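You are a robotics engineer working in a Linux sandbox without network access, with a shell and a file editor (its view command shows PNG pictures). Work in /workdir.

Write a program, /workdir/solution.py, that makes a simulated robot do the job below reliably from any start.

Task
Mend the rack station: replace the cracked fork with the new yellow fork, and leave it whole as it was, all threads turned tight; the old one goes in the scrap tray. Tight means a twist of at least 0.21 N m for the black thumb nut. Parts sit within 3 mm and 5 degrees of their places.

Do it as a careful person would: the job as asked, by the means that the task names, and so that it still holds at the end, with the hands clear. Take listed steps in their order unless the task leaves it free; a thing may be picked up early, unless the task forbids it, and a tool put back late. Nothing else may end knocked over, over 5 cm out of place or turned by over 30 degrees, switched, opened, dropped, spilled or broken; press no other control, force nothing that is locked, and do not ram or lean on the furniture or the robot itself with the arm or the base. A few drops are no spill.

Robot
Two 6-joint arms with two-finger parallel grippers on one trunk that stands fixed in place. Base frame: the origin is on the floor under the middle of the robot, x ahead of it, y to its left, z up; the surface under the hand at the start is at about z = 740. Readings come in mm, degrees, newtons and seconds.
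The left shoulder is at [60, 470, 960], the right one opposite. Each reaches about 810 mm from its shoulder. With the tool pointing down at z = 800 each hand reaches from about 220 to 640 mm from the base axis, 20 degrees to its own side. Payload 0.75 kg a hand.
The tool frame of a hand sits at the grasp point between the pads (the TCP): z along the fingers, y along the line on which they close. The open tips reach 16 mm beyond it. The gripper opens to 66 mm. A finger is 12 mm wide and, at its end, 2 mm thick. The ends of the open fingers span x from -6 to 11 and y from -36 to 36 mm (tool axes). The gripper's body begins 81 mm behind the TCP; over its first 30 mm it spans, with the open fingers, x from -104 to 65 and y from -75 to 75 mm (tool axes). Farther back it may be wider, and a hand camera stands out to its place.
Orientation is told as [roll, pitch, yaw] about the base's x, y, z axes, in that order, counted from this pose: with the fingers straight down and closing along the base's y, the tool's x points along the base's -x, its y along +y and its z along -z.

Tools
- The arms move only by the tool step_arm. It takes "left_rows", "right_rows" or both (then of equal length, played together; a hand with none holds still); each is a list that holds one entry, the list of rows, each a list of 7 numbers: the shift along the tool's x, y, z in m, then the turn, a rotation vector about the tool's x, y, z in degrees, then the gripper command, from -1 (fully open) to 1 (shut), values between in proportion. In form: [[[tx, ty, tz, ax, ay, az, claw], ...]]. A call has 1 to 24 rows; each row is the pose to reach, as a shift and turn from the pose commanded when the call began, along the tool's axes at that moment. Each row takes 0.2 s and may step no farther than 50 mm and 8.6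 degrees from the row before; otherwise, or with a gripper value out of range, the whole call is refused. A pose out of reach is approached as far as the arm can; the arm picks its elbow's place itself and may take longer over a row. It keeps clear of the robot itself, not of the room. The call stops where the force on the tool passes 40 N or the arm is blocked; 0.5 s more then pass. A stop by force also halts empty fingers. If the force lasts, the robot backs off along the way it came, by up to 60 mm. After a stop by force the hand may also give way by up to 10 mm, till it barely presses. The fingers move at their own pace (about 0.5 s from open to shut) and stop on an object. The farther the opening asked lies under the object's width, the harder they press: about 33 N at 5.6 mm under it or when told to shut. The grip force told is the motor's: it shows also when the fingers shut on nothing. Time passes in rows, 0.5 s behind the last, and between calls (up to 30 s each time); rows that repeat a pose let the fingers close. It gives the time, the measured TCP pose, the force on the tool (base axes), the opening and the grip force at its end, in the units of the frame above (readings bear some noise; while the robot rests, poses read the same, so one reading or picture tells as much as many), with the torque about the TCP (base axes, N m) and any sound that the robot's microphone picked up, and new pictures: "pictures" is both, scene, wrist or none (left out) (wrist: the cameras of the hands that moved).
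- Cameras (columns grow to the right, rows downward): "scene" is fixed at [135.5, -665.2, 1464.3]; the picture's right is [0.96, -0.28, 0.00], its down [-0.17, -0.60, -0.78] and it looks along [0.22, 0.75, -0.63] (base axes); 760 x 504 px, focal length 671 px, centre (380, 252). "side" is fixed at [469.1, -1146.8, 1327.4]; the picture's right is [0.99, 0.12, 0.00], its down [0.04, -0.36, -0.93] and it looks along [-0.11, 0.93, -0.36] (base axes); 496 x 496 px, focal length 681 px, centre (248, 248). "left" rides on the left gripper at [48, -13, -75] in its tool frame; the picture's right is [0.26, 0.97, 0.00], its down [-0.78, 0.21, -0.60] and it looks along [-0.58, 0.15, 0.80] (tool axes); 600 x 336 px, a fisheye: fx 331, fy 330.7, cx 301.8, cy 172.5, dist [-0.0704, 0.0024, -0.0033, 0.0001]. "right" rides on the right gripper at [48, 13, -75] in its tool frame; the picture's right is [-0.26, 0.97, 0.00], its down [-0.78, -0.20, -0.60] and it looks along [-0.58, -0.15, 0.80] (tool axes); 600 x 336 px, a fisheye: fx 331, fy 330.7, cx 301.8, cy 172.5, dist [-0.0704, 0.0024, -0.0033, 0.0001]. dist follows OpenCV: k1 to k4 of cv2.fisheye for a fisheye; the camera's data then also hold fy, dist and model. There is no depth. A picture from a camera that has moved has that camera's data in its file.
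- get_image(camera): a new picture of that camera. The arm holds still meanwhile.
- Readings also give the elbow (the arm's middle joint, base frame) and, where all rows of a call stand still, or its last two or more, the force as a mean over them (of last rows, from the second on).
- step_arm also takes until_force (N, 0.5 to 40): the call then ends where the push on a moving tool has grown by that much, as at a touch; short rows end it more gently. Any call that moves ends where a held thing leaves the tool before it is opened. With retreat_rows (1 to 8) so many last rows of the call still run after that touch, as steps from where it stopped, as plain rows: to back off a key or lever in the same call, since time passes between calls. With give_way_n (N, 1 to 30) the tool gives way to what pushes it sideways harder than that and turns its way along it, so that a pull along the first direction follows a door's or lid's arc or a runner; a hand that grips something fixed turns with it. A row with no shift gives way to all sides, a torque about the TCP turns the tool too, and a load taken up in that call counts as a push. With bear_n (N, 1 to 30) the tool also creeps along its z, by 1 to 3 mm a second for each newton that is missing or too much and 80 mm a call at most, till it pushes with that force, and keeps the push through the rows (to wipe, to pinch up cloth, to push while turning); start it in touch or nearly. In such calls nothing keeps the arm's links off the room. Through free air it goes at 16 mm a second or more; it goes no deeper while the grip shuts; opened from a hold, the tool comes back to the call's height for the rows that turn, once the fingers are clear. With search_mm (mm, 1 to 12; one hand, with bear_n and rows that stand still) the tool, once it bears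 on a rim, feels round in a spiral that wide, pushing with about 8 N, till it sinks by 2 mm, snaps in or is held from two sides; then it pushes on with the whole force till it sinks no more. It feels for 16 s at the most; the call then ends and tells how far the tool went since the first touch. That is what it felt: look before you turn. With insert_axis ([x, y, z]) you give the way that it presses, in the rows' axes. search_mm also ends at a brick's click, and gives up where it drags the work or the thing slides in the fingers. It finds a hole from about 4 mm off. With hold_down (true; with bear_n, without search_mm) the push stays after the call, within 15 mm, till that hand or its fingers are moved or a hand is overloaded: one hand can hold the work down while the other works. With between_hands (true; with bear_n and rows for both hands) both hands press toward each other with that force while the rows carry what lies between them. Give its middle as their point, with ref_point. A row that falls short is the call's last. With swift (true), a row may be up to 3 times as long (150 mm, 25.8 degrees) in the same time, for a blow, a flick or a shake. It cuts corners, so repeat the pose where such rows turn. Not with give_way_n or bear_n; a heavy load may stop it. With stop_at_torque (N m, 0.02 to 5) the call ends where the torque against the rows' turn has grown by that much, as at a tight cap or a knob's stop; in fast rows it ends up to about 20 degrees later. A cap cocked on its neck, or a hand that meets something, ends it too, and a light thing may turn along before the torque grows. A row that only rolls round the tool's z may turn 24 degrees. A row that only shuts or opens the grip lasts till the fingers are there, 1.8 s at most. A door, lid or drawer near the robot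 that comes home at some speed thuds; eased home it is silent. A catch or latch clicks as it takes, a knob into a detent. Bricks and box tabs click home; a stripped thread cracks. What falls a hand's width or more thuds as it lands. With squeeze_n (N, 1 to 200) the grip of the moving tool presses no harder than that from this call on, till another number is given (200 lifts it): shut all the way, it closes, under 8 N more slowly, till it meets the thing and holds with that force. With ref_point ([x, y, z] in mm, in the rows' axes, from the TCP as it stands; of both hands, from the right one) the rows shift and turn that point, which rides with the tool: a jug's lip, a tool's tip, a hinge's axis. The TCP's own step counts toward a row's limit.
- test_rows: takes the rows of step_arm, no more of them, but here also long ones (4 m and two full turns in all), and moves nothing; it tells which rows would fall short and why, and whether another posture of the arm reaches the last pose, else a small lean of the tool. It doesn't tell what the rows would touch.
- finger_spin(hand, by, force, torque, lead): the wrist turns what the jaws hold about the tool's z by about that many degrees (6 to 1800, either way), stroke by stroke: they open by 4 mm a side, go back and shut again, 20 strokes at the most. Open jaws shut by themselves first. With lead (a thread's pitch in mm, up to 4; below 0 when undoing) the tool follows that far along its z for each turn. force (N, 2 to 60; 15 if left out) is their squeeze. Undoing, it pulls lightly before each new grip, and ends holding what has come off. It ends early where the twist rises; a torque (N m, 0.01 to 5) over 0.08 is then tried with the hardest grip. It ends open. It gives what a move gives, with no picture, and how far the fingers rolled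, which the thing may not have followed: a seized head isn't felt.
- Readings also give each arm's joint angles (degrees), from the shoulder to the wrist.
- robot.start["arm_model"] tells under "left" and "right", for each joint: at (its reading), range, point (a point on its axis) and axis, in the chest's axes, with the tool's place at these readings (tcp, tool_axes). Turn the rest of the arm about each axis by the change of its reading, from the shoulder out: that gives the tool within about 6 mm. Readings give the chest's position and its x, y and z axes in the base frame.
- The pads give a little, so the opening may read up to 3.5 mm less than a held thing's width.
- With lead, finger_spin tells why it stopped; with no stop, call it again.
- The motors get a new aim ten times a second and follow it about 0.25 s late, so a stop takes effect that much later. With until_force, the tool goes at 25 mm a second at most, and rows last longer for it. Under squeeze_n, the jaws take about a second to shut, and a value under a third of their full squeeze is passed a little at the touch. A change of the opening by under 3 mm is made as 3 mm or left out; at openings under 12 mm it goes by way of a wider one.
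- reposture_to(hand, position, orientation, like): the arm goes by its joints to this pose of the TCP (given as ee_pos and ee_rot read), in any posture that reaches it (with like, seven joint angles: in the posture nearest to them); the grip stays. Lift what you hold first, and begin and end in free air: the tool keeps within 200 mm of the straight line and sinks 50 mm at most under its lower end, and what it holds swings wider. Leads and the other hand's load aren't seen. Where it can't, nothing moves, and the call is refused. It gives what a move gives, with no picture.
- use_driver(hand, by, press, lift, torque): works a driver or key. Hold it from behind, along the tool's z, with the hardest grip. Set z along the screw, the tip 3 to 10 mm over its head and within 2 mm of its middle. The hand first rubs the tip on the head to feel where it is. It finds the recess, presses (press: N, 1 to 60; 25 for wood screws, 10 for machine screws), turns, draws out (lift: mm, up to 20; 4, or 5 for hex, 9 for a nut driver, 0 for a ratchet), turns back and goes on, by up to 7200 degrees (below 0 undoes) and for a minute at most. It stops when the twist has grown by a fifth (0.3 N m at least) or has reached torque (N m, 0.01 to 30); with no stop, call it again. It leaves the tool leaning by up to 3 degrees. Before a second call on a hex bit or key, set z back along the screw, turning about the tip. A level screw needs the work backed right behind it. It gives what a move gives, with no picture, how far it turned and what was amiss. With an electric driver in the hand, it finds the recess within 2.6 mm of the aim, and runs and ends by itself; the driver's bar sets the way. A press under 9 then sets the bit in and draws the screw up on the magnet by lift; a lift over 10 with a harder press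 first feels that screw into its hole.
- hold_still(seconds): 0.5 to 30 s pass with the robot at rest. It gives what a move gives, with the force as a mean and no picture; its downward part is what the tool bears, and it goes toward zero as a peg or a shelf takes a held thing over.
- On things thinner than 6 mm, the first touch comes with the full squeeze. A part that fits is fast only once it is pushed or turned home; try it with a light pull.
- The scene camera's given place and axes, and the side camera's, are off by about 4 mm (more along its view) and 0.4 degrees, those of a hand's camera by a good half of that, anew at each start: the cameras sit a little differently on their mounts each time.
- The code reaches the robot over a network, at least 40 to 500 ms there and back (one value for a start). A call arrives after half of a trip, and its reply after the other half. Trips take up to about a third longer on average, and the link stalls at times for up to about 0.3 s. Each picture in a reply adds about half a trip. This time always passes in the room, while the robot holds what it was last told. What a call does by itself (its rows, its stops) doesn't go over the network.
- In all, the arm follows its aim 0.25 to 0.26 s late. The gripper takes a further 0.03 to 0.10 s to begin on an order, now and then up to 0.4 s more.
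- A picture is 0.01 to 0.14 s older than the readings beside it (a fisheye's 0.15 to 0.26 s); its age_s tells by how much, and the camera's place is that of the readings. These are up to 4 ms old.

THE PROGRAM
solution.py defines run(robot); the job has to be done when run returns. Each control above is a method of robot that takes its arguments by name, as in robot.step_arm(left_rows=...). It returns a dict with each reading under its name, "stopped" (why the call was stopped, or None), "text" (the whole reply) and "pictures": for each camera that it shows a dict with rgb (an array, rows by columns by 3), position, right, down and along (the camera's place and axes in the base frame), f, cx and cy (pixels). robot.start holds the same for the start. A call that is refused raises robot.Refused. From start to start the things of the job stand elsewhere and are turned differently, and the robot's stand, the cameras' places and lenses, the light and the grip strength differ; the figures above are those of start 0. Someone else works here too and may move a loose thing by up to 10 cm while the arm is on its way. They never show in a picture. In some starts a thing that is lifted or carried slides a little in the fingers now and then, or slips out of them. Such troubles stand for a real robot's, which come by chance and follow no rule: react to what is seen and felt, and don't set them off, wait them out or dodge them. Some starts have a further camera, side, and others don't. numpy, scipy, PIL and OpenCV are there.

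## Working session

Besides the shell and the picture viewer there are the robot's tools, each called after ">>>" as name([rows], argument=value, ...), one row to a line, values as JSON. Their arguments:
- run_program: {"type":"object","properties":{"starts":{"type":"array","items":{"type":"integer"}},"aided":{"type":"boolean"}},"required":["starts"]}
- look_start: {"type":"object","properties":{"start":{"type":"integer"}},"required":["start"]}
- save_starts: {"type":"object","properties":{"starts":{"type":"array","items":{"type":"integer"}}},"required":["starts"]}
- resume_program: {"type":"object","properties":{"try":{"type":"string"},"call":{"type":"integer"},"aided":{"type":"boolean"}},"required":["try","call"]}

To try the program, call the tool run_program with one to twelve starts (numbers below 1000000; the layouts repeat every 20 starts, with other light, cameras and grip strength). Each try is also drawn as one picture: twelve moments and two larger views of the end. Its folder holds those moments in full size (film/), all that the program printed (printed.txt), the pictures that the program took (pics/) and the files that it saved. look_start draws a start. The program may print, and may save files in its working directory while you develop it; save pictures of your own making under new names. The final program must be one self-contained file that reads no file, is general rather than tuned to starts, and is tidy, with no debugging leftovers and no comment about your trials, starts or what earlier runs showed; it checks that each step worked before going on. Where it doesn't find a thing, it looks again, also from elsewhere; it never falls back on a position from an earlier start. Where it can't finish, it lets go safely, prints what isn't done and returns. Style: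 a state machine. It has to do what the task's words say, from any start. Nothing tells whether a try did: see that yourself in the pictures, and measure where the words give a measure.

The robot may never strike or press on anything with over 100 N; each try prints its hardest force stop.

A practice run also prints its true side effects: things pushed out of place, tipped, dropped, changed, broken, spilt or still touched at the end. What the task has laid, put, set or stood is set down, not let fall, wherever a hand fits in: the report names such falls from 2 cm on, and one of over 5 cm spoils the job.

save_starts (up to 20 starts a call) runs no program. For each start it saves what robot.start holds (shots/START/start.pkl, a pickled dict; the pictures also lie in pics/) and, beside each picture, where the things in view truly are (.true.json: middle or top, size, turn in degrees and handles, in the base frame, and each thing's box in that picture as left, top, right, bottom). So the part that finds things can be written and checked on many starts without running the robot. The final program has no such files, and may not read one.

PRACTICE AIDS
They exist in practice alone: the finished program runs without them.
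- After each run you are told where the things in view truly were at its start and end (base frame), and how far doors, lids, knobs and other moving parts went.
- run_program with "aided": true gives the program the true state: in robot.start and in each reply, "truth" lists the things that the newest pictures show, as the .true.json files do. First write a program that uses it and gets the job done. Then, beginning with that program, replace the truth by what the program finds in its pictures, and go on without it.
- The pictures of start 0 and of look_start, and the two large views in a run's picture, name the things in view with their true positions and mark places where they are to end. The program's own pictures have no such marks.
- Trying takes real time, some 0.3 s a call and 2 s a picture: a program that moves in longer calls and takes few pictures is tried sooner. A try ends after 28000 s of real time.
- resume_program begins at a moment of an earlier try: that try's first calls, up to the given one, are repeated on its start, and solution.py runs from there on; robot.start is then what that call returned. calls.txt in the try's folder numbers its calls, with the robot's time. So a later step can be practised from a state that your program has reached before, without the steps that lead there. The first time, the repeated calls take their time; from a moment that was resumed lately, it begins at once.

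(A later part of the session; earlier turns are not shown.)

```bash
cd /workdir && cat dev/p4_view.py
```

```text
# --------------------------------------------------------------------------
# Pictures, and the fitting of shapes to the edges in them
# --------------------------------------------------------------------------

class View:
    """One picture with its lens. Poses of things are told in the camera's frame."""

    def __init__(self, picture):
        self.rgb = np.asarray(picture["rgb"], np.float32)
        self.focus = np.array([picture["f"], picture.get("fy", picture["f"])], float)
        self.centre = np.array([picture["cx"], picture["cy"]], float)
        self.dist = np.array(picture["dist"], float) if picture.get("model") == "fisheye" else None
        u, _, v = np.linalg.svd(np.array([picture["right"], picture["down"], picture["along"]], float).T)
        self.told = pose(picture["position"], u @ v)
        self.height, self.width = self.rgb.shape[:2]
        red, green, blue = np.moveaxis(self.rgb, 2, 0)
        self.planes = np.dstack([0.35 * red + 0.5 * green + 0.15 * blue, (red + green) / 2 - blue, red - green])
        self.light = cv2.GaussianBlur(self.planes[..., 0], (0, 0), 6)
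        self.glare = cv2.dilate(cv2.GaussianBlur(self.rgb.min(2), (0, 0), 1.5), np.ones((5, 5))) > 240
        self.slopes = {}
        self.blockers = []

    def bend(self, angle):
        square = angle * angle
        k = self.dist
        return 1 + square * (k[0] + square * (k[1] + square * (k[2] + square * k[3])))

    def project(self, points):
        flat = points[..., :2]
        if self.dist is None:
            return self.centre + self.focus * flat / np.maximum(points[..., 2:], 1e-6)
        radius = np.linalg.norm(flat, axis=-1, keepdims=True) + 1e-9
        angle = np.minimum(np.arctan2(radius, points[..., 2:]), 1.5)
        return self.centre + self.focus * flat * (angle * self.bend(angle) / radius)

    def rays(self, pixels):
        flat = (np.asarray(pixels, float) - self.centre) / self.focus
        if self.dist is None:
            return unit(np.concatenate([flat, np.ones_like(flat[..., :1])], -1))
        radius = np.linalg.norm(flat, axis=-1, keepdims=True) + 1e-9
        angle = radius
        for _ in range(8):
            angle = radius / self.bend(np.minimum(angle, 1.4))
        return np.concatenate([flat * np.sin(angle) / radius, np.cos(angle)], -1)

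    def inside(self, pixels, margin=3):
        u, v = pixels[..., 0], pixels[..., 1]
        within = (u > margin) & (u < self.width - 1 - margin) & (v > margin) & (v < self.height - 1 - margin)
        if self.dist is not None:
            within &= np.hypot(u - self.centre[0], v - self.centre[1]) < 0.53 * self.width
        return within

    def glaring(self, pixels):
        u, v = np.clip(np.round(pixels), 0, (self.width - 1, self.height - 1)).astype(int).T
        return self.glare[v, u]

    def gradients(self, blur):
        smooth = cv2.GaussianBlur(self.planes, (0, 0), blur)
        return [cv2.Sobel(smooth, cv2.CV_32F, 1 - k, k) * (blur + 1) for k in (0, 1)]

    def slope(self, blur):
        """Colour gradients, across and down, against how bright and how busy the picture is around them."""
        if blur not in self.slopes:
            across, down = self.gradients(blur)
            busy = np.sqrt(cv2.GaussianBlur(np.sum(across ** 2 + down ** 2, axis=2), (0, 0), 5))
            scale = 40 / (busy + 0.3 * self.light + 60)[..., None]
            self.slopes[blur] = across * scale, down * scale
        return self.slopes[blur]


def sample(image, pixels):
    return cv2.remap(image, pixels.astype(np.float32), None, cv2.INTER_LINEAR, borderMode=cv2.BORDER_REPLICATE)


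def trace(things, rays, shrink=0.0):
    """The nearest of the things, each a shape and its pose, along rays from the camera."""
    depth = np.full(len(rays), np.inf)
    looks = np.tile(np.array(GROUND, float), (len(rays), 1))
    for shape, at in things:
        reach, look = shape.hit(inv(at)[:3, 3], rays @ at[:3, :3], shrink)
        nearer = reach < depth
        depth[nearer], looks[nearer] = reach[nearer], look[nearer]
    return depth, looks


class Edges:
    """The edges of a group of things that show in a view, and the contrast to expect across each."""

    def __init__(self, view, group, at, others=(), whole=False):
        self.view = view
        things = [(shape, at @ place) for shape, place in group]
        points, tangents = [], []
        for shape, place in things:
            own_points, own_tangents = shape.edges_from(inv(place)[:3, 3])
            points.append(carry(place, own_points))
            tangents.append(own_tangents @ place[:3, :3].T)
        points, tangents = np.concatenate(points), np.concatenate(tangents)
        pixels = view.project(points)
        along = view.project(points + 0.1 * tangents) - pixels
        distance = np.linalg.norm(points, axis=1)
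        keep = (view.inside(pixels) | whole) & (points[:, 2] > 10)
        keep &= np.linalg.norm(along, axis=1) > 0.025 * view.focus[0] / distance
        things += list(others)
        index = np.flatnonzero(keep)
        index = index[trace(things, unit(points[index]), 0.3)[0] > distance[index] - 0.5]
        points, pixels, distance = points[index], pixels[index], distance[index]
        normals = unit(along[index])[:, ::-1] * (1, -1)
        sides = [trace(things, view.rays(pixels + 1.3 * k * normals))[1] for k in (-1, 1)]
        for k, looks in () if whole else zip((-1, 1), sides):
            looks[view.glaring(pixels + 4 * k * normals) & (looks[:, 0] > 105)] = GLARE
        contrast = (sides[1] - sides[0])[:, :3]
        size, unsure = np.linalg.norm(contrast, axis=1), np.hypot(sides[0][:, 3], sides[1][:, 3])
        keep = size > 22
        for offset in () if whole else ((4, 0), (-4, 0), (0, 4), (0, -4)):
            keep &= trace(view.blockers, view.rays(pixels + offset))[0] > distance
        self.points = carry(inv(at), points[keep])
        self.normals = normals[keep]
        self.colours = unit(contrast[keep])
        self.signed = (size > unsure)[keep]
        self.weights = np.minimum(np.maximum(size, 0.7 * unsure)[keep] / 80, 1.0)

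    def thin(self, count):
        index = np.unique(np.linspace(0, len(self.points) - 1, count).astype(int))
        self.points, self.normals = self.points[index], self.normals[index]
        self.colours, self.signed, self.weights = self.colours[index], self.signed[index], self.weights[index]

    def response(self, pixels, blur):
        """How strongly the expected edges show at pixels, an array of edges by places."""
        across, down = (np.einsum("npc,nc->np", sample(s, pixels), self.colours) for s in self.view.slope(blur))
        strength = across * self.normals[:, :1] + down * self.normals[:, 1:]
        askew = across * self.normals[:, 1:] - down * self.normals[:, :1]
        return np.where(self.signed[:, None], strength, np.abs(strength)) - 0.5 * np.abs(askew)

    def match(self, at, reach, blur):
        """The way to the likeliest edge along each normal, in pixels, and the trust in it."""
        pixels = self.view.project(carry(at, self.points))
        steps = np.arange(-reach - 0.5, reach + 0.75, 0.5)
        profile = self.response(pixels[:, None] + steps[None, :, None] * self.normals[:, None], blur)
        left, middle, right = profile[:, :-2], profile[:, 1:-1], profile[:, 2:]
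        quality = np.where((middle >= left) & (middle > right) & (middle > 8), middle / (np.abs(middle) + 40), 0)
        best = (quality * np.exp(-0.5 * (steps[1:-1] / (0.7 * reach)) ** 2)).argmax(1)
        pick = np.arange(len(best)), best
        shift = 0.25 * (left[pick] - right[pick]) / np.minimum(left[pick] - 2 * middle[pick] + right[pick], -1e-6)
        return steps[1:-1][best] + np.clip(shift, -0.5, 0.5), quality[pick]

    def score(self, at):
        """The share of the expected edges that are found in place."""
        if len(self.points) < 8:
            return 0.0
        way, quality = self.match(at, 2.5, 0.8)
        return float(np.sum(self.weights * np.minimum(quality * 2, 1) * np.exp(-0.5 * (way / 1.2) ** 2))
                     / self.weights.sum())


def image_motion(view, at, points):
    """How the points' pixels move with a nudge of their pose: points by 2 by 6."""
    placed = carry(at, points)
    pixels = view.project(placed)
    shift = np.stack([(view.project(placed + 0.05 * axis) - pixels) / 0.05 for axis in np.eye(3)], -1)
    return np.concatenate([shift, np.radians(1) * np.cross((placed - at[:3, 3])[:, None], shift)], -1)


class Fit:
    """Where a group lies in the camera's frame, how sure that is, and how well its edges show."""

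    def __init__(self, at, doubt, score=0.0, count=0):
        self.at, self.doubt, self.score, self.count = at, doubt, score, count


def refine(view, group, at, guess, doubt, others=(), reaches=(6, 4, 3, 2.5, 2.5)):
    """Draws the group from the pose at on to the nearest edges; guess and doubt are what was known before."""
    known = np.linalg.inv(doubt)
    edges, stiffness = None, known
    for k, reach in enumerate(reaches):
        if k % 2 == 0:
            edges = Edges(view, group, at, others)
        if len(edges.points) < 8:
            return Fit(guess, doubt)
        way, quality = edges.match(at, reach, max(0.8, reach / 4))
        motion = np.einsum("nij,ni->nj", image_motion(view, at, edges.points), edges.normals)
        pull, step = known @ between(at, guess), np.zeros(6)
        for width in (0.7, 0.45, 0.35):
            weight = 0.6 * edges.weights * quality / (1 + ((way - motion @ step) / (width * reach)) ** 2) ** 2
            stiffness = known + motion.T @ (motion * weight[:, None])
            step = np.linalg.solve(stiffness, pull + motion.T @ (weight * way))
        at = nudge(at, step)
    return Fit(at, np.linalg.inv(stiffness), edges.score(at), len(edges.points))


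def locate(view, group, guess, doubt, others=(), tries=3):
    """Finds the group in the view within the doubt about its guessed pose."""
    edges = Edges(view, group, guess, others)
    if len(edges.points) < 8:
        return Fit(guess, doubt)
    random = np.random.default_rng(0)
    edges.thin(160)
    pixels = view.project(carry(guess, edges.points))
    root = np.linalg.cholesky(doubt)
    motion = image_motion(view, guess, edges.points) @ root
    _, sizes, axes = np.linalg.svd(motion.reshape(-1, 6) / np.sqrt(len(pixels)), full_matrices=False)
    if sizes[0] < 1.5:
        return refine(view, group, guess, guess, doubt, others)
    motion = motion @ axes.T
    count = int(np.clip(20 * np.prod(np.maximum(sizes / 1.5, 1)), 300, 5000))
    pool = random.normal(0, 1.2, (count, 6)) * np.minimum(sizes / 3, 1)
    for blur, kept in ((3.0, 40), (2.0, 25), (1.2, 0)):
        found = edges.response(pixels[:, None] + np.einsum("nij,pj->npi", motion, pool), blur)
        merit = edges.weights @ (found / (np.abs(found) + 30)) / edges.weights.sum() - 0.004 * np.sum(pool ** 2, 1)
        pool = pool[np.argsort(-merit)]
        if kept:
            children = np.repeat(distinct(pool, sizes, blur, kept), 40, 0)
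            children[np.arange(len(children)) % 40 > 0] += (
                random.normal(0, 1, (len(children) // 40 * 39, 6)) * np.minimum(0.7 * blur / sizes, 0.6))
            pool = children
    starts = [nudge(guess, root @ axes.T @ z) for z in distinct(pool, sizes, 4.0, tries)]
    fits = [refine(view, group, start, guess, doubt, others) for start in starts]
    known = np.linalg.inv(doubt)
    return max(fits, key=lambda f: f.score - 0.004 * between(f.at, guess) @ known @ between(f.at, guess))


def distinct(pool, sizes, apart, count):
    """The first members of the pool that lie some pixels apart."""
    chosen = pool[:1]
    for member in pool[1:400]:
        if len(chosen) < count and np.linalg.norm((chosen - member) * sizes, axis=1).min() > apart:
            chosen = np.r_[chosen, member[None]]
    return chosen




def scan(view, camera, group, spots, yaws, others=(), tint=None, count=5):
    """Tries the group upright at all the spots and yaws. Gives the likeliest poses, the best first."""
    back = inv(camera)
    middle = carry(group[0][1], group[0][0].middle)
    centres = carry(back, spots + middle[2] * UP)
    pixels, distance = view.project(centres), np.linalg.norm(centres, axis=1)
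    keep = view.inside(pixels) & (trace([(shape, back @ at) for shape, at in others], unit(centres))[0] > distance)
    if tint is not None:
        chroma = np.array(tint[1:3]) / np.linalg.norm(tint[1:3])
        tinted = view.planes[..., 1:] @ chroma / (view.planes[..., 0] + 30) > 0.2
        keep &= sample(cv2.dilate(tinted.astype(np.uint8), np.ones((7, 7))), pixels[None])[0] > 0
    spots, distance = spots[keep], distance[keep]
    tiles = np.unique(np.floor(spots[:, :2] / 120), axis=0, return_inverse=True)[1].ravel()
    found = []
    for tile in np.unique(tiles):
        members = spots[tiles == tile]
        centre = members.mean(0)
        blur = float(np.clip(round(3.0 * view.focus[0] / distance[tiles == tile].mean()), 2, 5))
        for yaw in yaws:
            at = upright(*centre, yaw) @ pose(-middle * (1, 1, 0))
            edges = Edges(view, group, back @ at, whole=True)
            if len(edges.points) < 8:
                continue
            edges.thin(70)
            pixels = view.project(carry(back, carry(at, edges.points)[:, None] + (members - centre)))
            strength = edges.response(pixels, blur) * view.inside(pixels)
            merit = edges.weights @ (strength / (np.abs(strength) + 30)) / edges.weights.sum()
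            found += [(merit[k], pose(members[k] - centre) @ at) for k in np.argsort(-merit)[:12]]
    chosen = []
    for _, at in sorted(found, key=lambda entry: -entry[0]):
        if len(chosen) < count and all(np.linalg.norm(between(at, other) * (1, 1, 1, 0, 0, 0.6)) > 12 for other in chosen):
            chosen.append(at)
    return chosen


def grid(x0, x1, y0, y1, step):
    """Spots on the table."""
    x, y = np.meshgrid(np.arange(x0, x1, step), np.arange(y0, y1, step), indexing="ij")
    return np.stack([x, y, np.full(x.shape, TABLE_Z)], -1).reshape(-1, 3)
```

```bash
cd /workdir && cat dev/p5_arm.py dev/p6_room.py
```

```text
# --------------------------------------------------------------------------
# The arms
# --------------------------------------------------------------------------

TOOL_LENGTH = 199.75
FULL_REACH = 604.5
WRIST_REACH = 601.0
FULL_GAP = 66.0
PLAY = np.array([0.32, 0.8, 0.42, 0.09, 0.17, 0.36])
SAG = np.array([0.0, -0.03, -0.8, -0.1, 0.35, 0.0])
STRETCH_SAG = np.array([0.0, -0.36, 0.58, 0.0, -0.3, 0.0])
JOINT_MARGIN = np.array([5.0, 5.0, 5.0, 5.0, 5.0, 9.0])
SOFT_LANDING = (8, 15, 15, 12, 9, 6, 4, 3, 2, 1.5, 1, 0.5, 0.2, 0, 0)
TIPS = pose((0, 0, 13))
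WANDER = np.array([1.0, 1.0, 1.0, 0.4, 0.4, 0.4])


class Chain:
    """An arm's six joints."""

    def __init__(self, model, chest):
        used = [k for k, axis in enumerate(model["axis"]) if any(axis)]
        self.used = used
        self.rest = np.array(model["at"], float)[used]
        self.limits = np.array(model["range"], float)[used]
        self.axes = unit(np.array(model["axis"], float)[used] @ chest[:3, :3].T)
        self.points = carry(chest, np.array(model["point"], float)[used])
        u, _, v = np.linalg.svd(np.array(model["tool_axes"], float).T)
        self.tool = chest @ pose(model["tcp"], u @ v)
        self.shoulder = self.points[1]
        self.clockwise = np.sign(self.axes[5] @ self.tool[:3, 2])

    def forward(self, joints):
        """The tool's pose, and how it is nudged by a degree of each joint."""
        link = np.eye(4)
        axes, points = [], []
        for axis, point, swing in zip(self.axes, self.points, turn(self.axes * (joints - self.rest)[:, None])):
            axes.append(link[:3, :3] @ axis)
            points.append(carry(link, point))
            link = link @ pose(point - swing @ point, swing)
        tool = link @ self.tool
        return tool, np.r_[np.radians(1) * np.cross(axes, tool[:3, 3] - points).T, np.array(axes).T]

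    def seed(self, target):
        """Joint angles in the usual posture, with the shoulder and the wrist turned toward the target."""
        joints = self.rest.copy()
        before, after = self.tool[:2, 3] - self.shoulder[:2], target[:2, 3] - self.shoulder[:2]
        joints[0] += np.sign(self.axes[0][2]) * wrap(np.degrees(np.arctan2(*after[::-1]) - np.arctan2(*before[::-1])))
        joints[5] += self.clockwise * yaw_of(inv(self.forward(joints)[0]) @ target)
        return joints

    def solve(self, target, joints):
        joints = np.array(joints, float)
        wrist = target[:3, 3] - TOOL_LENGTH * target[:3, 2] - self.shoulder
        target = pose(-unit(wrist) * max(np.linalg.norm(wrist) - FULL_REACH, 0)) @ target
        for _ in range(40):
            tool, jacobian = self.forward(joints)
            miss = between(tool, target)
            if np.abs(miss).max() < 0.003:
                break
            step = np.linalg.solve(jacobian.T @ jacobian + 1e-5 * np.eye(6), jacobian.T @ miss)
            joints += step * min(1, 15 / np.abs(step).max())
            joints[2] = max(joints[2], 14.0)
        return joints

    def stretch(self, tool):
        return np.linalg.norm(tool[:3, 3] - TOOL_LENGTH * tool[:3, 2] - self.shoulder)


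class Arm:
    """One arm. Poses given to it are true ones; it allows for its own misreading and its joints' friction."""

    def __init__(self, robot, side):
        self.robot, self.side = robot, side
        start = robot.start
        u, _, v = np.linalg.svd(np.array(start["chest axes"], float).T)
        self.chain = Chain(start["arm_model"][side], pose(start["chest position"], u @ v))
        self.absorb(start)
        self.aim = self.read.copy()
        self.claw = -1.0
        self.sag = SAG.copy()
        self.lead = np.zeros(6)
        self.bias = np.zeros(18)
        self.bias_doubt = spread(1.5, 1, 1, 2.5, 2.5, 2, 10, 10, 3, 1, 1, 1.5, *WANDER)
        self.last_seen = self.read.copy()
        view = View(start["pictures"][side])
        self.mount = inv(locate(view, fingers(self.gap), inv(view.told) @ self.read, spread(2, 2, 2.5, .25, .25, .25)).at)

    def absorb(self, reply):
        def value(name):
            return reply[f"{self.side}_{name}"]

        self.read = pose(value("ee_pos"), Rotation.from_euler("xyz", value("ee_rot"), degrees=True).as_matrix() @ DOWN)
        self.joints = self.chain.solve(self.read, np.array(value("joint angles"), float)[self.chain.used])
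        self.gap, self.grip = value("finger_gap"), value("finger_force")
        self.force, self.torque = np.array(value("ft_force"), float), np.array(value("torque"), float)

    # What the arm reads against where it is.

    def bias_map(self, joints):
        return np.c_[self.chain.forward(joints)[1], np.eye(6), np.eye(6)]

    @property
    def tool(self):
        return nudge(self.read, self.bias_map(self.joints) @ self.bias)

    def as_read(self, target):
        read, joints = target, self.chain.seed(target)
        for _ in range(3):
            joints = self.chain.solve(read, joints)
            read = nudge(target, -self.bias_map(joints) @ self.bias)
        return read

    def wander(self):
        """Lets the local part of the misreading fade with the way travelled."""
        step = between(self.last_seen, self.read)
        kept = np.exp(-(1.0 + np.linalg.norm(step[:3]) + np.linalg.norm(step[3:])) / 150)
        fade = np.r_[np.ones(12), np.full(6, kept)]
        self.bias *= fade
        self.bias_doubt *= np.outer(fade, fade)
        self.bias_doubt[12:, 12:] += (1 - kept ** 2) * spread(*WANDER)
        self.last_seen = self.read.copy()

    def tool_doubt(self):
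        mapping = self.bias_map(self.joints)
        return mapping @ self.bias_doubt @ mapping.T

    def learn(self, tool, doubt):
        """Takes in that the tool is at this pose, which leaves this doubt."""
        mapping = self.bias_map(self.joints)
        before = self.tool_doubt()
        gain = self.bias_doubt @ mapping.T @ np.linalg.inv(before)
        self.bias = self.bias + gain @ (between(self.read, tool) - mapping @ self.bias)
        self.bias_doubt = self.bias_doubt - gain @ (before - doubt) @ gain.T

    # Seeing.

    def look(self):
        view = View(self.robot.get_image(camera=self.side)["pictures"][self.side])
        view.blockers = [(shape, inv(self.mount) @ place) for shape, place in fingers(self.gap)]
        self.wander()
        return view

    def sight(self, view, group, at, doubt=np.zeros((6, 6)), others=(), least=0.5):
        """Finds a group near the pose at, and learns from that where the tool is. Gives its pose and the fit."""
        tool, own = self.tool, self.tool_doubt()
        back = inv(tool @ self.mount)
        turned = np.kron(np.eye(2), back[:3, :3])
        lever = np.eye(6)
        lever[:3, 3:] = np.radians(1) * np.cross(np.eye(3), at[:3, 3] - tool[:3, 3]).T
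        moved = -turned @ lever
        prior = moved @ own @ moved.T + turned @ doubt @ turned.T
        fit = locate(view, group, back @ at, prior, [(shape, back @ place) for shape, place in others])
        if fit.score < least:
            return None, fit
        known = np.linalg.inv(prior)
        at = nudge(at, doubt @ turned.T @ known @ between(back @ at, fit.at))
        gain = own @ moved.T @ known
        self.learn(at @ inv(self.mount @ fit.at), own - gain @ (prior - fit.doubt) @ gain.T)
        return at, fit

    # Moving.

    def within_reach(self, target, lift=0.0):
        """The target, leant about the fingertips as little as lets the arm reach it and a lift above it."""
        high = raised(target, lift)
        spare = WRIST_REACH + self.chain.stretch(high) - self.chain.stretch(self.as_read(high))
        axis = unit(np.cross(target[:3, 3] - self.chain.shoulder, UP))
        for lean in np.arange(0, 45, 0.5):
            leant = nudge(target @ TIPS, np.r_[0, 0, 0, lean * axis]) @ inv(TIPS)
            if self.chain.stretch(raised(leant, lift)) <= spare:
                break
        return leant

    def joints_at(self, read):
        joints = self.chain.solve(read, self.chain.seed(read))
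        joints[5] = wrap(joints[5])
        return joints

    def reaches(self, target, lift):
        """Whether the target and a lift above it lie within the arm's length and its joints' ranges."""
        if self.chain.stretch(raised(target, lift)) > WRIST_REACH + 12:
            return False
        read = self.as_read(raised(target, lift))
        joints = self.joints_at(read)
        low, high = self.chain.limits.T + JOINT_MARGIN * np.array([[1], [-1]])
        return self.chain.stretch(read) <= WRIST_REACH + 1 and bool(np.all((joints > low) & (joints < high)))

    def send(self, aims, **options):
        """Plays commanded poses as rows."""
        rows = []
        for aim in aims:
            step = inv(self.aim) @ aim
            rows.append([*map(float, step[:3, 3] / 1000), *map(float, turn_of(step)), float(self.claw)])
        reply = self.robot.step_arm(**{f"{self.side}_rows": [rows]}, **options)
        self.absorb(reply)
        self.aim = self.read if reply["stopped"] or "out of reach" in reply["text"] else aims[-1]
        return reply

    def play_joints(self, path):
        """Plays commanded joint angles, in as many rows and calls as they need."""
        aims, last = [], self.aim
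        for joints in path:
            step = between(last, self.chain.forward(joints)[0])
            count = int(max(np.linalg.norm(step[:3]) / 48, np.linalg.norm(step[3:]) / 8.2)) + 1
            aims += [nudge(last, step * (k + 1) / count) for k in range(count)]
            last = aims[-1]
        for k in range(0, len(aims), 24):
            reply = self.send(aims[k:k + 24])
            if self.aim is self.read:
                break
        return reply

    def follow(self, way, free=True, fade=1.0):
        """Goes through these joint angles, each joint led by its friction's play; free moves teach the sag."""
        begin, path = self.joints, []
        for before, joints in zip([begin, *way], way):
            self.lead = np.clip(fade * self.lead + (joints - before) / 0.1, -1, 1)
            path.append(joints + self.sag + STRETCH_SAG / np.sin(np.radians(joints[2] / 2)) + self.lead * PLAY)
        reply = self.play_joints(path)
        if free and not reply["stopped"]:
            short = way[-1] - self.joints
            self.sag += 0.5 * short / max(1.0, np.abs(short).max() / 1.5)
        return reply

    def course(self, begin, end, pace):
        """Read poses on the straight way, with the wrist turning the way that its range allows."""
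        twist = self.chain.clockwise * (self.joints_at(end)[5] - self.joints_at(begin)[5])
        step = between(begin, end @ rolled(-twist))
        count = int(max(np.linalg.norm(step[:3]) / pace, np.linalg.norm(step[3:] + twist * end[:3, 2]) / 7)) + 1
        shares = [*np.arange(1, count) / count, 1 - 0.4 / count, 1 - 0.1 / count, 1, 1]
        return [nudge(begin, step * share) @ rolled(twist * share) for share in shares]

    def way_through(self, reads):
        way = [self.joints]
        for read in reads:
            way.append(self.chain.solve(read, way[-1]))
        return way[1:]

    def go(self, target, pace=30.0, free=True, wiggle=0.0):
        """Goes straight to the target by pace a row, the wrist circling by wiggle degrees on the way."""
        way = self.way_through(self.course(self.read, self.as_read(self.within_reach(target)), pace))
        for k in range(len(way) - 3):
            way[k] = way[k] + wiggle * np.array([0, 0, 0, np.cos(1.1 * k), np.sin(1.1 * k), 2 * np.sin(0.7 * k)])
        return self.follow(way, free)

    def settle(self, target, flat, height):
        """Lands on the target anew until it is met within flat and height, which widen try by try. Tells if it is."""
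        goal = self.as_read(target)
        for slack in (1, 1, 1.2, 1.4, 1.7, 2.0, 2.3, 2.6):
            miss = between(self.read, goal) / slack
            if np.linalg.norm(miss[:2]) <= flat and abs(miss[2]) <= height and np.abs(miss[3:]).max() <= flat:
                return True
            self.follow(self.way_through(raised(goal, rise) for rise in SOFT_LANDING), fade=0.8)
        return False

    @property
    def twist(self):
        """Where the wrist stands in its range, clockwise from above."""
        return self.chain.clockwise * self.joints[5]

    def roll(self, angle, pace=23.0, rest=0, **options):
        """Turns the wrist alone, clockwise from above for angles above zero, and rests for so many rows."""
        count = int(abs(angle) / pace) + 1
        aims = [self.aim @ rolled(angle * (k + 1) / count) for k in range(count)]
        reply = self.send(aims + aims[-1:] * rest, **options)
        if reply["stopped"]:
            self.follow([self.joints], free=False)
        return reply

    @property
    def resistance(self):
        """The torque against a clockwise turn of the wrist."""
        return -self.torque @ self.read[:3, 2]

    def fingers_to(self, gap, **options):
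        self.claw = 1 - 2 * gap / FULL_GAP
        return self.send([self.aim] * 2, **options)


def raised(a, height):
    return pose((0, 0, height)) @ a


def rolled(angle):
    return pose(matrix=turn((0, 0, angle)))


def hand_at(x, y, z, yaw, lean=0.0):
    """The tool pointing down, its fingers swung by lean away from its camera's side."""
    return upright(x, y, z, yaw) @ pose(matrix=turn((0, -lean, 0)) @ DOWN)



def pinch_at(x, y, z, yaw, lean=0.0):
    """The same, with the middle of the fingertips at that place."""
    return hand_at(x, y, z, yaw, lean) @ pose((-3.5, 0, -14))

# --------------------------------------------------------------------------
# The room that is left on the table
# --------------------------------------------------------------------------

CELL = 2.0
CELLS = grid(0, 900, -700, 700, CELL).reshape(450, 700, 3)
STAND_FRONT, STAND_TOP = 180.0, 837.0
CLUTTER_HEIGHT = 45.0
LEAFLET_HEIGHT, LEAFLET_SLOPE = 270.0, 1.4


def cells(points):
    index = np.round((points[..., :2] - CELLS[0, 0, :2]) / CELL).astype(int)
    return np.clip(index, 0, np.array(CELLS.shape[:2]) - 1)


def widened(image, margin):
    size = 2 * int(round(margin / CELL)) + 1
    return cv2.dilate(image, cv2.getStructuringElement(cv2.MORPH_ELLIPSE, (size, size)))


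def tops(things):
    """The height of the things over each cell, zero where there are none."""
    heights = np.zeros(CELLS.shape[:2], np.float32)
    for corners in sorted((carry(at, hull) for shape, at in things for hull in shape.hulls), key=lambda c: c[:, 2].max()):
        cv2.fillConvexPoly(heights, cv2.convexHull(cells(corners)[:, ::-1].astype(np.int32)), float(corners[:, 2].max()))
    return heights


def bare_vote(view, camera, things):
    """For each cell: 1 where it shows as the plain top that the things stand on, -1 where not, 0 where it is hidden."""
    local = carry(inv(camera), CELLS)
    pixels = view.project(local)
    shown = view.inside(pixels) & (local[..., 2] > 0)
    shown[shown] = np.isinf(trace([(shape, inv(camera) @ at) for shape, at in things] + view.blockers, unit(local[shown]))[0])
    plain = shown & (sample(np.linalg.norm(np.dstack(view.gradients(1.5)), axis=2) / (view.light + 30), pixels) < 1.2)
    taken = tops(things)
    seeds = plain & (widened(taken, 45) > 0) & (widened(taken, 15) == 0)
    if seeds.sum() < 200:
        return np.zeros(shown.shape)
    colours = sample(cv2.GaussianBlur(view.planes, (0, 0), 1.5), pixels)
    usual = np.median(colours[seeds], axis=0)
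    plain &= np.all(np.abs(colours - usual) < usual[0] * np.array([0.35, 0.09, 0.07]), axis=2)
    return shown * (2.0 * joined(plain, seeds) - 1)


def joined(region, seeds):
    """The pieces of the region that hold a fair share of the seeds."""
    labels = cv2.connectedComponents(cv2.erode(region.astype(np.uint8), np.ones((3, 3))), connectivity=4)[1]
    votes = np.bincount(labels[seeds], minlength=labels.max() + 1)
    votes[0] = 0
    return widened((votes[labels] > 0.04 * seeds.sum()).astype(np.uint8), 4) > 0


def ground_heights(sights, things, station):
    """Heights to keep above: the table where it is bare, the leaflet behind the station, clutter elsewhere."""
    votes = np.array([bare_vote(view, camera, things) for view, camera in sights])
    under = widened(tops(things), 24) > 0
    bare = joined(under | (votes.max(0) > 0) & (votes.sum(0) >= 0), under)
    pieces, sizes = cv2.connectedComponentsWithStats((~bare).astype(np.uint8))[1:3]
    bare |= sizes[pieces, cv2.CC_STAT_AREA] < 150
    inward = CELL * cv2.distanceTransform((~bare).astype(np.uint8), cv2.DIST_L2, 5)
    behind = carry(inv(station), CELLS)[..., 0] > 40
    heights = TABLE_Z + ~bare * np.minimum(6 + LEAFLET_SLOPE * inward, np.where(behind, LEAFLET_HEIGHT, CLUTTER_HEIGHT))
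    heights[CELLS[..., 0] < STAND_FRONT] = STAND_TOP
    return heights.astype(np.float32)


def sheet(x0, x1, y0, y1, z, step):
    x, y = np.meshgrid(*(np.linspace(a, b, int((b - a) / step) + 2) for a, b in ((x0, x1), (y0, y1))))
    return np.c_[x.ravel(), y.ravel(), np.full(x.size, z)]


HAND_BODY = np.r_[sheet(-33, 33, -78, 78, -78, 14), sheet(40, 68, -28, 28, -72, 14), sheet(-126, -45, -28, 28, -83, 14)]
FINGER = np.concatenate([sheet(np.interp(-z, (-16, 16, 67), (-3, -12, -31)), np.interp(-z, (-16, 16, 67), (10, 15, 26)),
                               0, np.interp(-z, (-16, 16, 67), (2, 15, 33)), z, 7)
                         for z in (16, 8, 0, -8, -16, -26, -36, -50, -67)])


def finger_points(gap):
    points = FINGER + (0, gap / 2, 0)
    return np.r_[points, points * (1, -1, 1)]


class Relief:
    """The heights of everything on the table, to test hands and their loads against."""

    def __init__(self, ground, things):
        self.heights = {0: np.maximum(ground, tops(things))}

    def room(self, points, margin):
        """How far the points stay above everything within the margin around them."""
        if margin not in self.heights:
            self.heights[margin] = widened(self.heights[0], margin)
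        index = cells(points)
        return float(np.min(points[:, 2] - self.heights[margin][index[:, 0], index[:, 1]]))

    def admits(self, tool, gap, extra=0):
        """Whether a hand fits in at this pose, with some extra margin for its body."""
        return (self.room(carry(tool, HAND_BODY), 8 + extra) > 6 + extra / 2
                and self.room(carry(tool, finger_points(gap)), 4) > 0)
```

```bash
cd /workdir && cat dev/p7_plan.py
```

```text
# --------------------------------------------------------------------------
# The parts, and the choice of arm, grip and place for each move
# --------------------------------------------------------------------------

Place = Enum("Place", "SEAT TABLE TRAY HAND LOST")
BETWEEN_ARMS = pose((320, 0, TABLE_Z))
EASY_REACH = 550.0
SPINNING_GRIP = hand_at(0, 0, 25, 0)


class Setback(Exception):
    """A step has not worked out."""


class Part:
    """A loose thing: what is known of its kind, and where it is believed to be."""

    def __init__(self, name, shape, seat=None, grips=(), width=0.0, opening=FULL_GAP, lead=0.0, rest=0.0, period=360,
                 tint=None):
        self.name, self.shape, self.seat, self.grips = name, shape, seat, grips
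        self.width, self.opening = width, opening
        self.lead, self.rest = lead, rest
        self.period, self.tint = period, tint
        self.top = shape.points[:, 2].max()
        self.cloud = shape.points[::3]
        self.place, self.at = Place.LOST, None
        self.tight = self.run_down = True

    @property
    def lift(self):
        """How far it must rise in its seat's direction to come free."""
        return self.lead + 8

    @property
    def group(self):
        return [(self.shape, pose())]


class Kit:
    """All loose things of the job. A part's lead is the height over its seat at which it meets its pins or studs."""

    def __init__(self):
        fork_grips = [hand_at(-18, 0, 20, 0, 20), hand_at(-22, 0, 18.5, 180, -18), hand_at(-28, 0, 19, 0),
                      hand_at(-30, 0, 19, 180), hand_at(-16, 0, 20, 0, 32), hand_at(-20, 0, 20, 180, 20),
                      hand_at(-20, 0, 18.5, 0, -18)]
        bar_grips = [pinch_at(0, 5 * side, 6.3, -90 * side, lean) for lean in (0, 14, 28, -12) for side in (1, -1)]
        nut_grips = [pinch_at(0, 0, 12, side * yaw, lean) for yaw in (50, 20, 80) for lean in (0, 24) for side in (1, -1)]
        holder_grips = [pinch_at(0, 0, 62.5, side * yaw, lean) for yaw in (60, 30, 90, 0, 135) for lean in (0, 20)
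                        for side in (1, -1)]
        fork = dict(seat=pose((0, 0, BLOCK_TOP)), grips=fork_grips, width=55.0, lead=PIN_TOP - BLOCK_TOP)
        self.old_fork = Part("the cracked fork", OLD_FORK, tint=OCHRE, **fork)
        self.new_fork = Part("the yellow fork", NEW_FORK, tint=YELLOW, **fork)
        self.bar = Part("the clamp bar", BAR, pose((0, 0, BAR_SEAT)), bar_grips, 23.6, 40.0, STUD_TOP - BAR_SEAT, period=180)
        self.nuts = [Part(f"the {name} nut", NUT, pose((0, side * STUD_Y, NUT_SEAT)),
                          nut_grips, 28.6, 44.0, STUD_TOP - NUT_SEAT, rest=8.0, period=0)
                     for name, side in (("right", -1), ("left", 1))]
        self.holder = Part("the tool holder", HOLDER, pose((SLOT_X, 0, HOLDER_SEAT)), holder_grips, 29.5, period=180)
        self.tray = Part("the scrap tray", TRAY, period=180, tint=RED)
        self.all = [self.old_fork, self.new_fork, self.bar, *self.nuts, self.holder, self.tray]

    def things(self, *but):
        return [(part.shape, part.at) for part in self.all if part not in but and part.place not in (Place.HAND, Place.LOST)]

    def nut_to_turn(self):
        """Once the forks are changed: a nut that only lies on its stud, else the higher loose one if both are on."""
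        loose = [nut for nut in self.nuts if nut.place is self.new_fork.place is Place.SEAT and not nut.tight]
        if not all(nut.place is Place.SEAT for nut in self.nuts):
            loose = [nut for nut in loose if not nut.run_down]
        return max(loose, key=lambda nut: nut.at[2, 3], default=None)

    def need(self):
        """The part that has to move next and its goal, or None when all are where they belong."""
        if self.old_fork.place is Place.SEAT:
            for part in (self.holder, *self.nuts, self.bar):
                if part.place is Place.SEAT:
                    return part, Place.TABLE
        if self.old_fork.place is not Place.TRAY:
            return self.old_fork, Place.TRAY
        for part in (self.new_fork, self.bar, *self.nuts[::-1], self.holder):
            if part.place is not Place.SEAT:
                return part, Place.SEAT
        return None


@dataclass
class Move:
    """One part's way from its start to a target; grip is the tool's pose in the part's frame."""
    part: Part
    arm: Arm
    grip: np.ndarray
    start: np.ndarray
    goal: Place
    target: np.ndarray


class Planner:
    """Finds a way for one part among all the others. Variants above zero shuffle the choice of spots."""

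    def __init__(self, part, kit, arms, station, ground, variant=0):
        self.part, self.kit, self.arms, self.station, self.variant = part, kit, arms, station, variant
        self.relief = Relief(ground, [(BASE, station)] + kit.things(part))
        self.seat = station @ part.seat
        self.extra = 0

    def can(self, arm, tool, lift=12.0):
        return (arm.chain.stretch(tool) < WRIST_REACH + 10 and self.relief.admits(tool, self.part.opening, self.extra)
                and arm.reaches(tool, lift))

    def holds(self):
        """Each arm with each grip, the better ones first: an arm near its full stretch is unsteady."""
        def stretch(arm, grip):
            return arm.chain.stretch(self.seat @ grip)

        if self.part in self.kit.nuts and self.part.place is Place.SEAT:
            arm = min(self.arms, key=lambda arm: stretch(arm, SPINNING_GRIP))
            facing = np.sign(self.seat[1, 3] - arm.chain.shoulder[1])
            return [(arm, inv(self.seat) @ arm.within_reach(self.seat @ rolled(facing * yaw) @ SPINNING_GRIP, self.part.lift))
                    for yaw in (50, 20, 80)]
        ranked = [(k / 4 + max(stretch(arm, grip) - EASY_REACH, 0) / 15 + stretch(arm, grip) / 1000, arm, grip)
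                  for k, grip in enumerate(self.part.grips) for arm in self.arms]
        return [hold[1:] for hold in sorted(ranked, key=lambda hold: hold[0])]

    def starts(self, at, holds, seated=False):
        """The holds that can take the part at this pose, each with that pose as turned for it."""
        turns = (0,) if self.part.period or seated else sorted(range(-150, 181, 30), key=abs)
        for arm, grip in holds:
            for angle in turns:
                if self.can(arm, at @ rolled(angle) @ grip, self.part.lift if seated else 12.0):
                    yield arm, grip, at @ rolled(angle)
                    break

    def targets(self, goal):
        """The poses that the part may be put in, the better ones first."""
        if goal is Place.SEAT:
            return [self.seat]
        if goal is Place.TRAY:
            spots = carry(self.kit.tray.at, sheet(-36, 36, -16, 16, TRAY_FLOOR, 9))
            spots, margin = spots[np.argsort(np.linalg.norm(spots - self.kit.tray.at[:3, 3], axis=1))], 8
        else:
            spots, margin = self.free_spots(), 16 + self.extra
        yaws = yaw_of(self.part.at) + np.array(sorted(range(-165, 181, 15), key=abs))
        centring = pose(-self.part.shape.middle * (1, 1, 0))
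        turned = [rolled(yaw) @ centring for yaw in yaws[:1 if self.part is self.kit.holder else None]]
        clouds = [carry(at, self.part.cloud) for at in turned]
        return (pose(spot) @ at for spot in spots for at, cloud in zip(turned, clouds)
                if self.relief.room(cloud + spot, margin) > -0.5)

    def free_spots(self):
        """Bare spots around the station: near it for low parts, away from all work for the tall holder."""
        x, y = self.station[:2, 3]
        spots = grid(x - 210, x + 31, y - 285, y + 271, 15)

        def away(at):
            return np.linalg.norm(spots - at[:3, 3], axis=1)

        if self.part is self.kit.holder:
            work = [self.station, self.kit.tray.at, self.kit.new_fork.at @ pose(NEW_FORK.middle)]
            cost = -np.min([away(at) for at in work], axis=0) - 0.5 * away(BETWEEN_ARMS)
        elif self.part in (self.kit.old_fork, self.kit.new_fork):
            cost = away(BETWEEN_ARMS)
        else:
            cost = away(self.seat) + 2 * np.maximum(170 - away(BETWEEN_ARMS), 0)
        cost += np.random.default_rng([self.variant, self.kit.all.index(self.part)]).normal(0, 25 * self.variant, len(spots))
        return [spot for spot in spots[np.argsort(cost)]
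                if self.relief.room(spot[None], 44 if self.part is self.kit.holder else 30) > -0.5]

    def ends(self, goal, holds):
        """Each target with each of the holds that can bring the part there."""
        for target in self.targets(goal):
            for hold in holds:
                if self.can(hold[0], target @ hold[1], self.part.lift if goal is Place.SEAT else 12.0):
                    yield hold, target

    def fetch(self, goal):
        """The move that brings the part to the goal, or to a spot on the table from where another hold can."""
        part, holds, seated = self.part, self.holds(), self.part.place is Place.SEAT
        for relay, self.extra in ((False, 10), (False, 0), (True, 10), (True, 0), (False, -4), (True, -4)):
            starts = list(self.starts(self.seat if seated else part.at, holds, seated))
            later = [hold for hold in holds if relay and any(self.ends(goal, [hold]))]
            if not starts or relay and not later:
                continue
            for (arm, grip, at), target in self.ends(Place.TABLE if relay else goal, starts):
                if not relay or any(self.starts(target, later)):
                    return Move(part, arm, grip, at, Place.TABLE if relay else goal, target)
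        return None

    def put_away(self, arm, grip, goal, wished):
        """The target for the part that this arm holds: the one wished for, if that will do."""
        grip, self.extra = raised(grip, 4), -4
        if self.relief.room(carry(wished, self.part.cloud), 6) > -0.5:
            for angle in (0,) if self.part.period else sorted(range(-165, 181, 15), key=abs):
                if self.can(arm, wished @ rolled(angle) @ grip):
                    return wished @ rolled(angle)
        for self.extra in (10, 0, -4):
            for _, target in self.ends(goal, [(arm, grip)]):
                return target
        raise Setback(f"there is no room for {self.part.name}")


def rehearse(kit, arms, station, ground, variant, first=None):
    """Plays the rest of the job through in thought, after a first need if given. Gives the moves and whether they end it."""
    states = [(part.place, part.at) for part in kit.all]
    moves, need = [], first or kit.need()
    while need and len(moves) < 16:
        move = Planner(need[0], kit, arms, station, ground, variant).fetch(need[1])
        if move is None:
            break
        moves.append(move)
        move.part.place, move.part.at = move.goal, move.target
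        need = kit.need()
    for part, (place, at) in zip(kit.all, states):
        part.place, part.at = place, at
    return moves, need is None


def next_move(kit, arms, station, ground):
    """The first move of a way that ends the job, else of the way that gets farthest."""
    nut = kit.nut_to_turn()
    first = (nut, Place.SEAT) if nut else None
    parked = [part for part in (kit.holder, kit.bar, *kit.nuts) if part.place is Place.TABLE]
    trials = [(variant, first) for variant in range(6)]
    trials += [(variant, (part, Place.TABLE)) for variant in (1, 3) for part in parked]
    best = []
    for variant, opening in trials:
        moves, whole = rehearse(kit, arms, station, ground, variant, opening)
        if whole:
            return moves[0]
        if opening == first and len(moves) > len(best):
            best = moves
    if not best:
        raise Setback(f"no hand can move {(first or kit.need())[0].name}")
    return best[0]
```

```bash
cd /workdir && sed -n 1,270p dev/p8_job.py
```

```text
# --------------------------------------------------------------------------
# The job
# --------------------------------------------------------------------------

State = Enum("State", "SURVEY CHOOSE SEARCH APPROACH UNSCREW GRASP SET_DOWN LOWER_ON RUN_DOWN TIGHTEN SLIDE_IN INSPECT "
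                      "RECOVER RETIRE DONE")

PITCH = 1.25
STROKE_END = 160.0
GROOVE_PLAY = 2.0
GROOVE_FEELS = np.array([(0, 0), (-2, 0), (2, 0), (0, 1.5), (0, -1.5), (-3.5, 0), (3.5, 0)], float)
FIRST_GAP = 1.2
TOUCH_TWIST = 0.14
TIGHT_TWIST = 0.36
MAX_SETBACKS = 2


def flat_doubt(shift, yaw):
    return spread(shift, shift, 0.05, 0.05, 0.05, yaw)


def turned_doubt(doubt, frame):
    turned = np.kron(np.eye(2), frame[:3, :3])
    return turned @ doubt @ turned.T


class Job:
    """The state machine. Each state's method does its step, checks it, and names the next state."""

    def __init__(self, robot):
        self.robot = robot
        self.arms = [Arm(robot, "left"), Arm(robot, "right")]
        self.kit = Kit()
        self.station = self.ground = None
        self.move = None
        self.held = None
        self.setbacks = 0

    def run(self, state=State.SURVEY):
        while state is not State.DONE:
            try:
                state = getattr(self, state.name.lower())()
            except (Setback, self.robot.Refused) as trouble:
                self.setbacks += 1
                print(f"{state.name.lower()}: {trouble}")
                state = State.DONE if state is State.RETIRE else State.RECOVER

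    # Seeing.

    def things(self, *but):
        return [(BASE, self.station)] + self.kit.things(*but)

    def load_of(self, arm):
        """The part in this hand, if any."""
        if self.move and self.move.arm is arm and self.move.part.place is Place.HAND:
            return self.move.part
        return None

    def look(self, arm):
        """Takes a hand's picture, checks how its load sits, and takes its bearings on the station."""
        view = arm.look()
        load = self.load_of(arm)
        if load:
            self.watch_load(arm, view, load)
            view.blockers.append((load.shape, inv(arm.mount) @ self.held))
        firm = [part for part in self.kit.all if part.place is Place.SEAT and part.tight]
        group = [(BASE, pose())] + [(part.shape, inv(self.station) @ part.at) for part in firm]
        arm.sight(view, group, self.station, others=self.kit.things(*firm), least=0.4)
        return view

    def watch_load(self, arm, view, load):
        """Follows a part that slides in the fingers."""
        back = inv(arm.tool @ arm.mount)
        others = [(shape, back @ at) for shape, at in self.things()]
        pivot = inv(self.held) @ TIPS
        group, guess = [(load.shape, inv(pivot))], inv(arm.mount) @ TIPS
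        still, slid = (locate(view, group, guess, turned_doubt(spread(*sigmas), guess), others)
                       for sigmas in ((0.3, 0.3, 0.3, 0.3, 0.5, 0.3), (3.5, 0.6, 3.5, 1, 6, 1)))
        fit = slid if slid.score > still.score + 0.06 else still
        if fit.score > 0.42:
            self.held = arm.mount @ fit.at @ inv(pivot)

    def confirm(self, arm, view, part, shift=6.0, least=0.5):
        """Measures anew where a part stands that no hand holds. Tells whether it is there."""
        yaw = 0.05 if not part.period else 0.7 if part is self.kit.holder else shift
        at, _ = arm.sight(view, part.group, part.at, flat_doubt(shift, yaw), self.things(part), least)
        if at is not None:
            part.at = at
        return at is not None

    def insist(self, arm, view, part, least=0.5):
        if not self.confirm(arm, view, part, least=least):
            part.place = Place.LOST
            raise Setback(f"{part.name} is not where it was")

    def sights(self):
        """Pictures of the whole table from ever more places, each with its camera's pose."""
        view = View(self.robot.get_image(camera="scene")["pictures"]["scene"])
        yield view, view.told
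        for shift in ((0, 0, 0), (70, -110, -30), (40, 60, -50)):
            for arm in self.arms:
                self.park(arm, shift)
                view = arm.look() if self.station is None else self.look(arm)
                yield view, arm.tool @ arm.mount
                self.park(arm)

    def pick_out(self, view, camera, group, spots, yaws, others=(), tint=None):
        """The best fit of the group anywhere on the spots: its pose and its score."""
        back = inv(camera)
        doubt = turned_doubt(spread(5, 5, 1.5, 0.7, 0.7, 5), back)
        fits = [locate(view, group, back @ at, doubt, [(shape, back @ place) for shape, place in others], tries=1)
                for at in scan(view, camera, group, spots, yaws, others, tint)]
        best = max((fit for fit in fits if fit.count > 20), key=lambda fit: fit.score, default=None)
        if best is None:
            return None, 0.0
        at = camera @ best.at
        return upright(*at[:2, 3], spots[0, 2], yaw_of(at)), best.score

    def find(self, part, sights):
        """Looks for a part on the table until a picture shows it well."""
        x, y = self.station[:2, 3]
        spots = grid(max(x - 280, STAND_FRONT), x + 80, y - 360, y + 340, 4)
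        yaws = np.arange(0, part.period or 1, 6 if part is self.kit.tray else 10)
        best, best_score = None, 0.52
        for view, camera in sights:
            at, score = self.pick_out(view, camera, part.group, spots, yaws, self.things(part), part.tint)
            if score > best_score:
                best, best_score = at, score
            if best_score > 0.68:
                break
        if best is None:
            raise Setback(f"{part.name} is nowhere to be seen")
        if part.at is not None and part.period == 180 and abs(wrap(yaw_of(best) - yaw_of(part.at))) > 90:
            best = best @ rolled(180)
        part.place, part.at = Place.TABLE, best

    # Moving.

    def go(self, arm, target, **options):
        reply = arm.go(target, **options)
        self.check_load(arm)
        if reply["stopped"]:
            raise Setback(f"the {arm.side} arm was stopped")

    def check_load(self, arm):
        load = self.load_of(arm)
        if load and abs(arm.gap - load.width) > 5:
            load.place, load.at = Place.LOST, arm.tool @ self.held
            raise Setback(f"{load.name} has left the hand")

    def travel(self, arm, target):
        """Goes to the target by the lowest way that clears everything."""
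        target, begin = arm.within_reach(target), arm.tool
        corners = [begin, target]
        if self.ground is not None:
            relief = Relief(self.ground, self.things())
            points = np.r_[HAND_BODY, finger_points(arm.gap)]
            if self.load_of(arm):
                points = np.r_[points, carry(self.held, self.move.part.cloud)]
            for level in np.arange(min(begin[2, 3], target[2, 3]), 1100, 12.0):
                corners = [arm.within_reach(raised(end, max(level - end[2, 3], 0))) for end in (begin, target)]
                if all(relief.room(carry(tool, points), 16) > 14 for tool in arm.course(*corners, 12.0)):
                    break
        for stop in (*corners, target):
            if np.abs(between(arm.tool, stop)).max() > 4:
                self.go(arm, stop)

    def park(self, arm, shift=(0, 0, 0)):
        """Takes a hand up and out to its own side, from where its camera overlooks the table."""
        side = 1 if arm.side == "left" else -1
        x, y, z = np.array([230, 330, 1030]) + shift
        middle = (450, 0) if self.station is None else self.station[:2, 3] - (60, 0)
        self.travel(arm, hand_at(x, side * y, z, np.degrees(np.arctan2(middle[1] - side * y, middle[0] - x))))

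    def draw(self, shift, steps=1):
        """Draws the held part straight out by this shift, and on while the soft arm lags far behind."""
        arm = self.move.arm
        begin, length = arm.tool, np.linalg.norm(shift)
        for share in chain(np.arange(1, steps + 1) / steps, 1 + np.array([4, 8, 12]) / length):
            self.go(arm, pose(share * shift) @ begin, pace=4.0, free=False)
            if between(begin, arm.tool)[:3] @ unit(shift) > length - 7:
                return
        raise Setback(f"{self.move.part.name} does not come free")

    def holding(self, height):
        """The tool's pose that has the held part this far above its target."""
        return raised(self.move.target, height) @ inv(self.held)

    def off_target(self):
        """The step from its target to where the held part is."""
        return between(self.move.target, self.move.arm.tool @ self.held)

    def press_down(self, rest=0.0, wiggle=0.0):
        """Lowers the held part until the hand lags behind because it stands. Gives its height there."""
        for height in rest - np.array([2.5, 5, 7.5, 10, 13]):
            self.go(self.move.arm, self.holding(height), pace=1.2, free=False, wiggle=wiggle)
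            stands = self.off_target()[2]
            if stands - height > 3 and (stands < rest + 2.5 or stands - height > 10):
                break
        return stands

    def let_go(self, place):
        """Opens the hand, draws it up clear of the part and measures where that stands."""
        part, arm = self.move.part, self.move.arm
        at = arm.tool @ self.held
        arm.fingers_to(part.opening)
        floor = self.move.target[2, 3] + (part.rest if place is Place.SEAT else 0)
        part.place, part.at = place, upright(*at[:2, 3], floor, yaw_of(at))
        self.go(arm, raised(arm.tool, self.clear_height() + 10), pace=15.0, free=False)
        return self.look(arm)

    def clear_height(self):
        """How far over its grip the fingertips are clear of the part's top."""
        return self.move.part.top + 26 - self.move.grip[2, 3]

    # States.

    def survey(self):
        kit = self.kit
        for arm in self.arms:
            self.park(arm)
        seated = [kit.old_fork, kit.bar, *kit.nuts, kit.holder]
        group = [(BASE, pose())] + [(part.shape, part.seat) for part in seated]
        for view, camera in self.sights():
            at, score = self.pick_out(view, camera, group, grid(280, 640, -300, 300, 5), range(-30, 31, 10))
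            if score > 0.52:
                self.station = at
                break
        else:
            raise Setback("the station is nowhere to be seen")
        for part in seated:
            part.place, part.at = Place.SEAT, self.station @ part.seat
        sights = self.sights()
        first = list(islice(sights, 3))
        for part in (kit.tray, kit.new_fork):
            self.find(part, chain(first, sights))
        self.ground = ground_heights(first, self.things(), self.station)
        return State.CHOOSE

    def choose(self):
        if any(part.place is Place.LOST for part in self.kit.all):
            return State.SEARCH
        if not self.kit.nut_to_turn() and not self.kit.need():
            return State.INSPECT
        self.move = None
        self.move = next_move(self.kit, self.arms, self.station, self.ground)
        if self.move.part.place is not Place.SEAT:
            self.move.part.at = self.move.start
        return State.APPROACH

    def search(self):
        for arm in self.arms:
            self.park(arm)
        for part in self.kit.all:
            if part.place is Place.LOST:
                self.find(part, self.sights())
        return State.CHOOSE

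    def approach(self):
        """Comes down over the part with open fingers, looking at each height."""
        part, arm, grip = self.move.part, self.move.arm, self.move.grip
        self.park(self.arms[arm is self.arms[0]])
        clear = self.clear_height()
        self.travel(arm, raised(part.at @ grip, clear + 45))
        arm.fingers_to(part.opening)
        for height in (clear, 0, 0):
            view = self.look(arm)
            if part.place is not Place.SEAT:
                self.insist(arm, view, part, 0.5 if height == clear else 0.4)
                if np.abs(between(self.move.start, part.at)).max() > 12:
```

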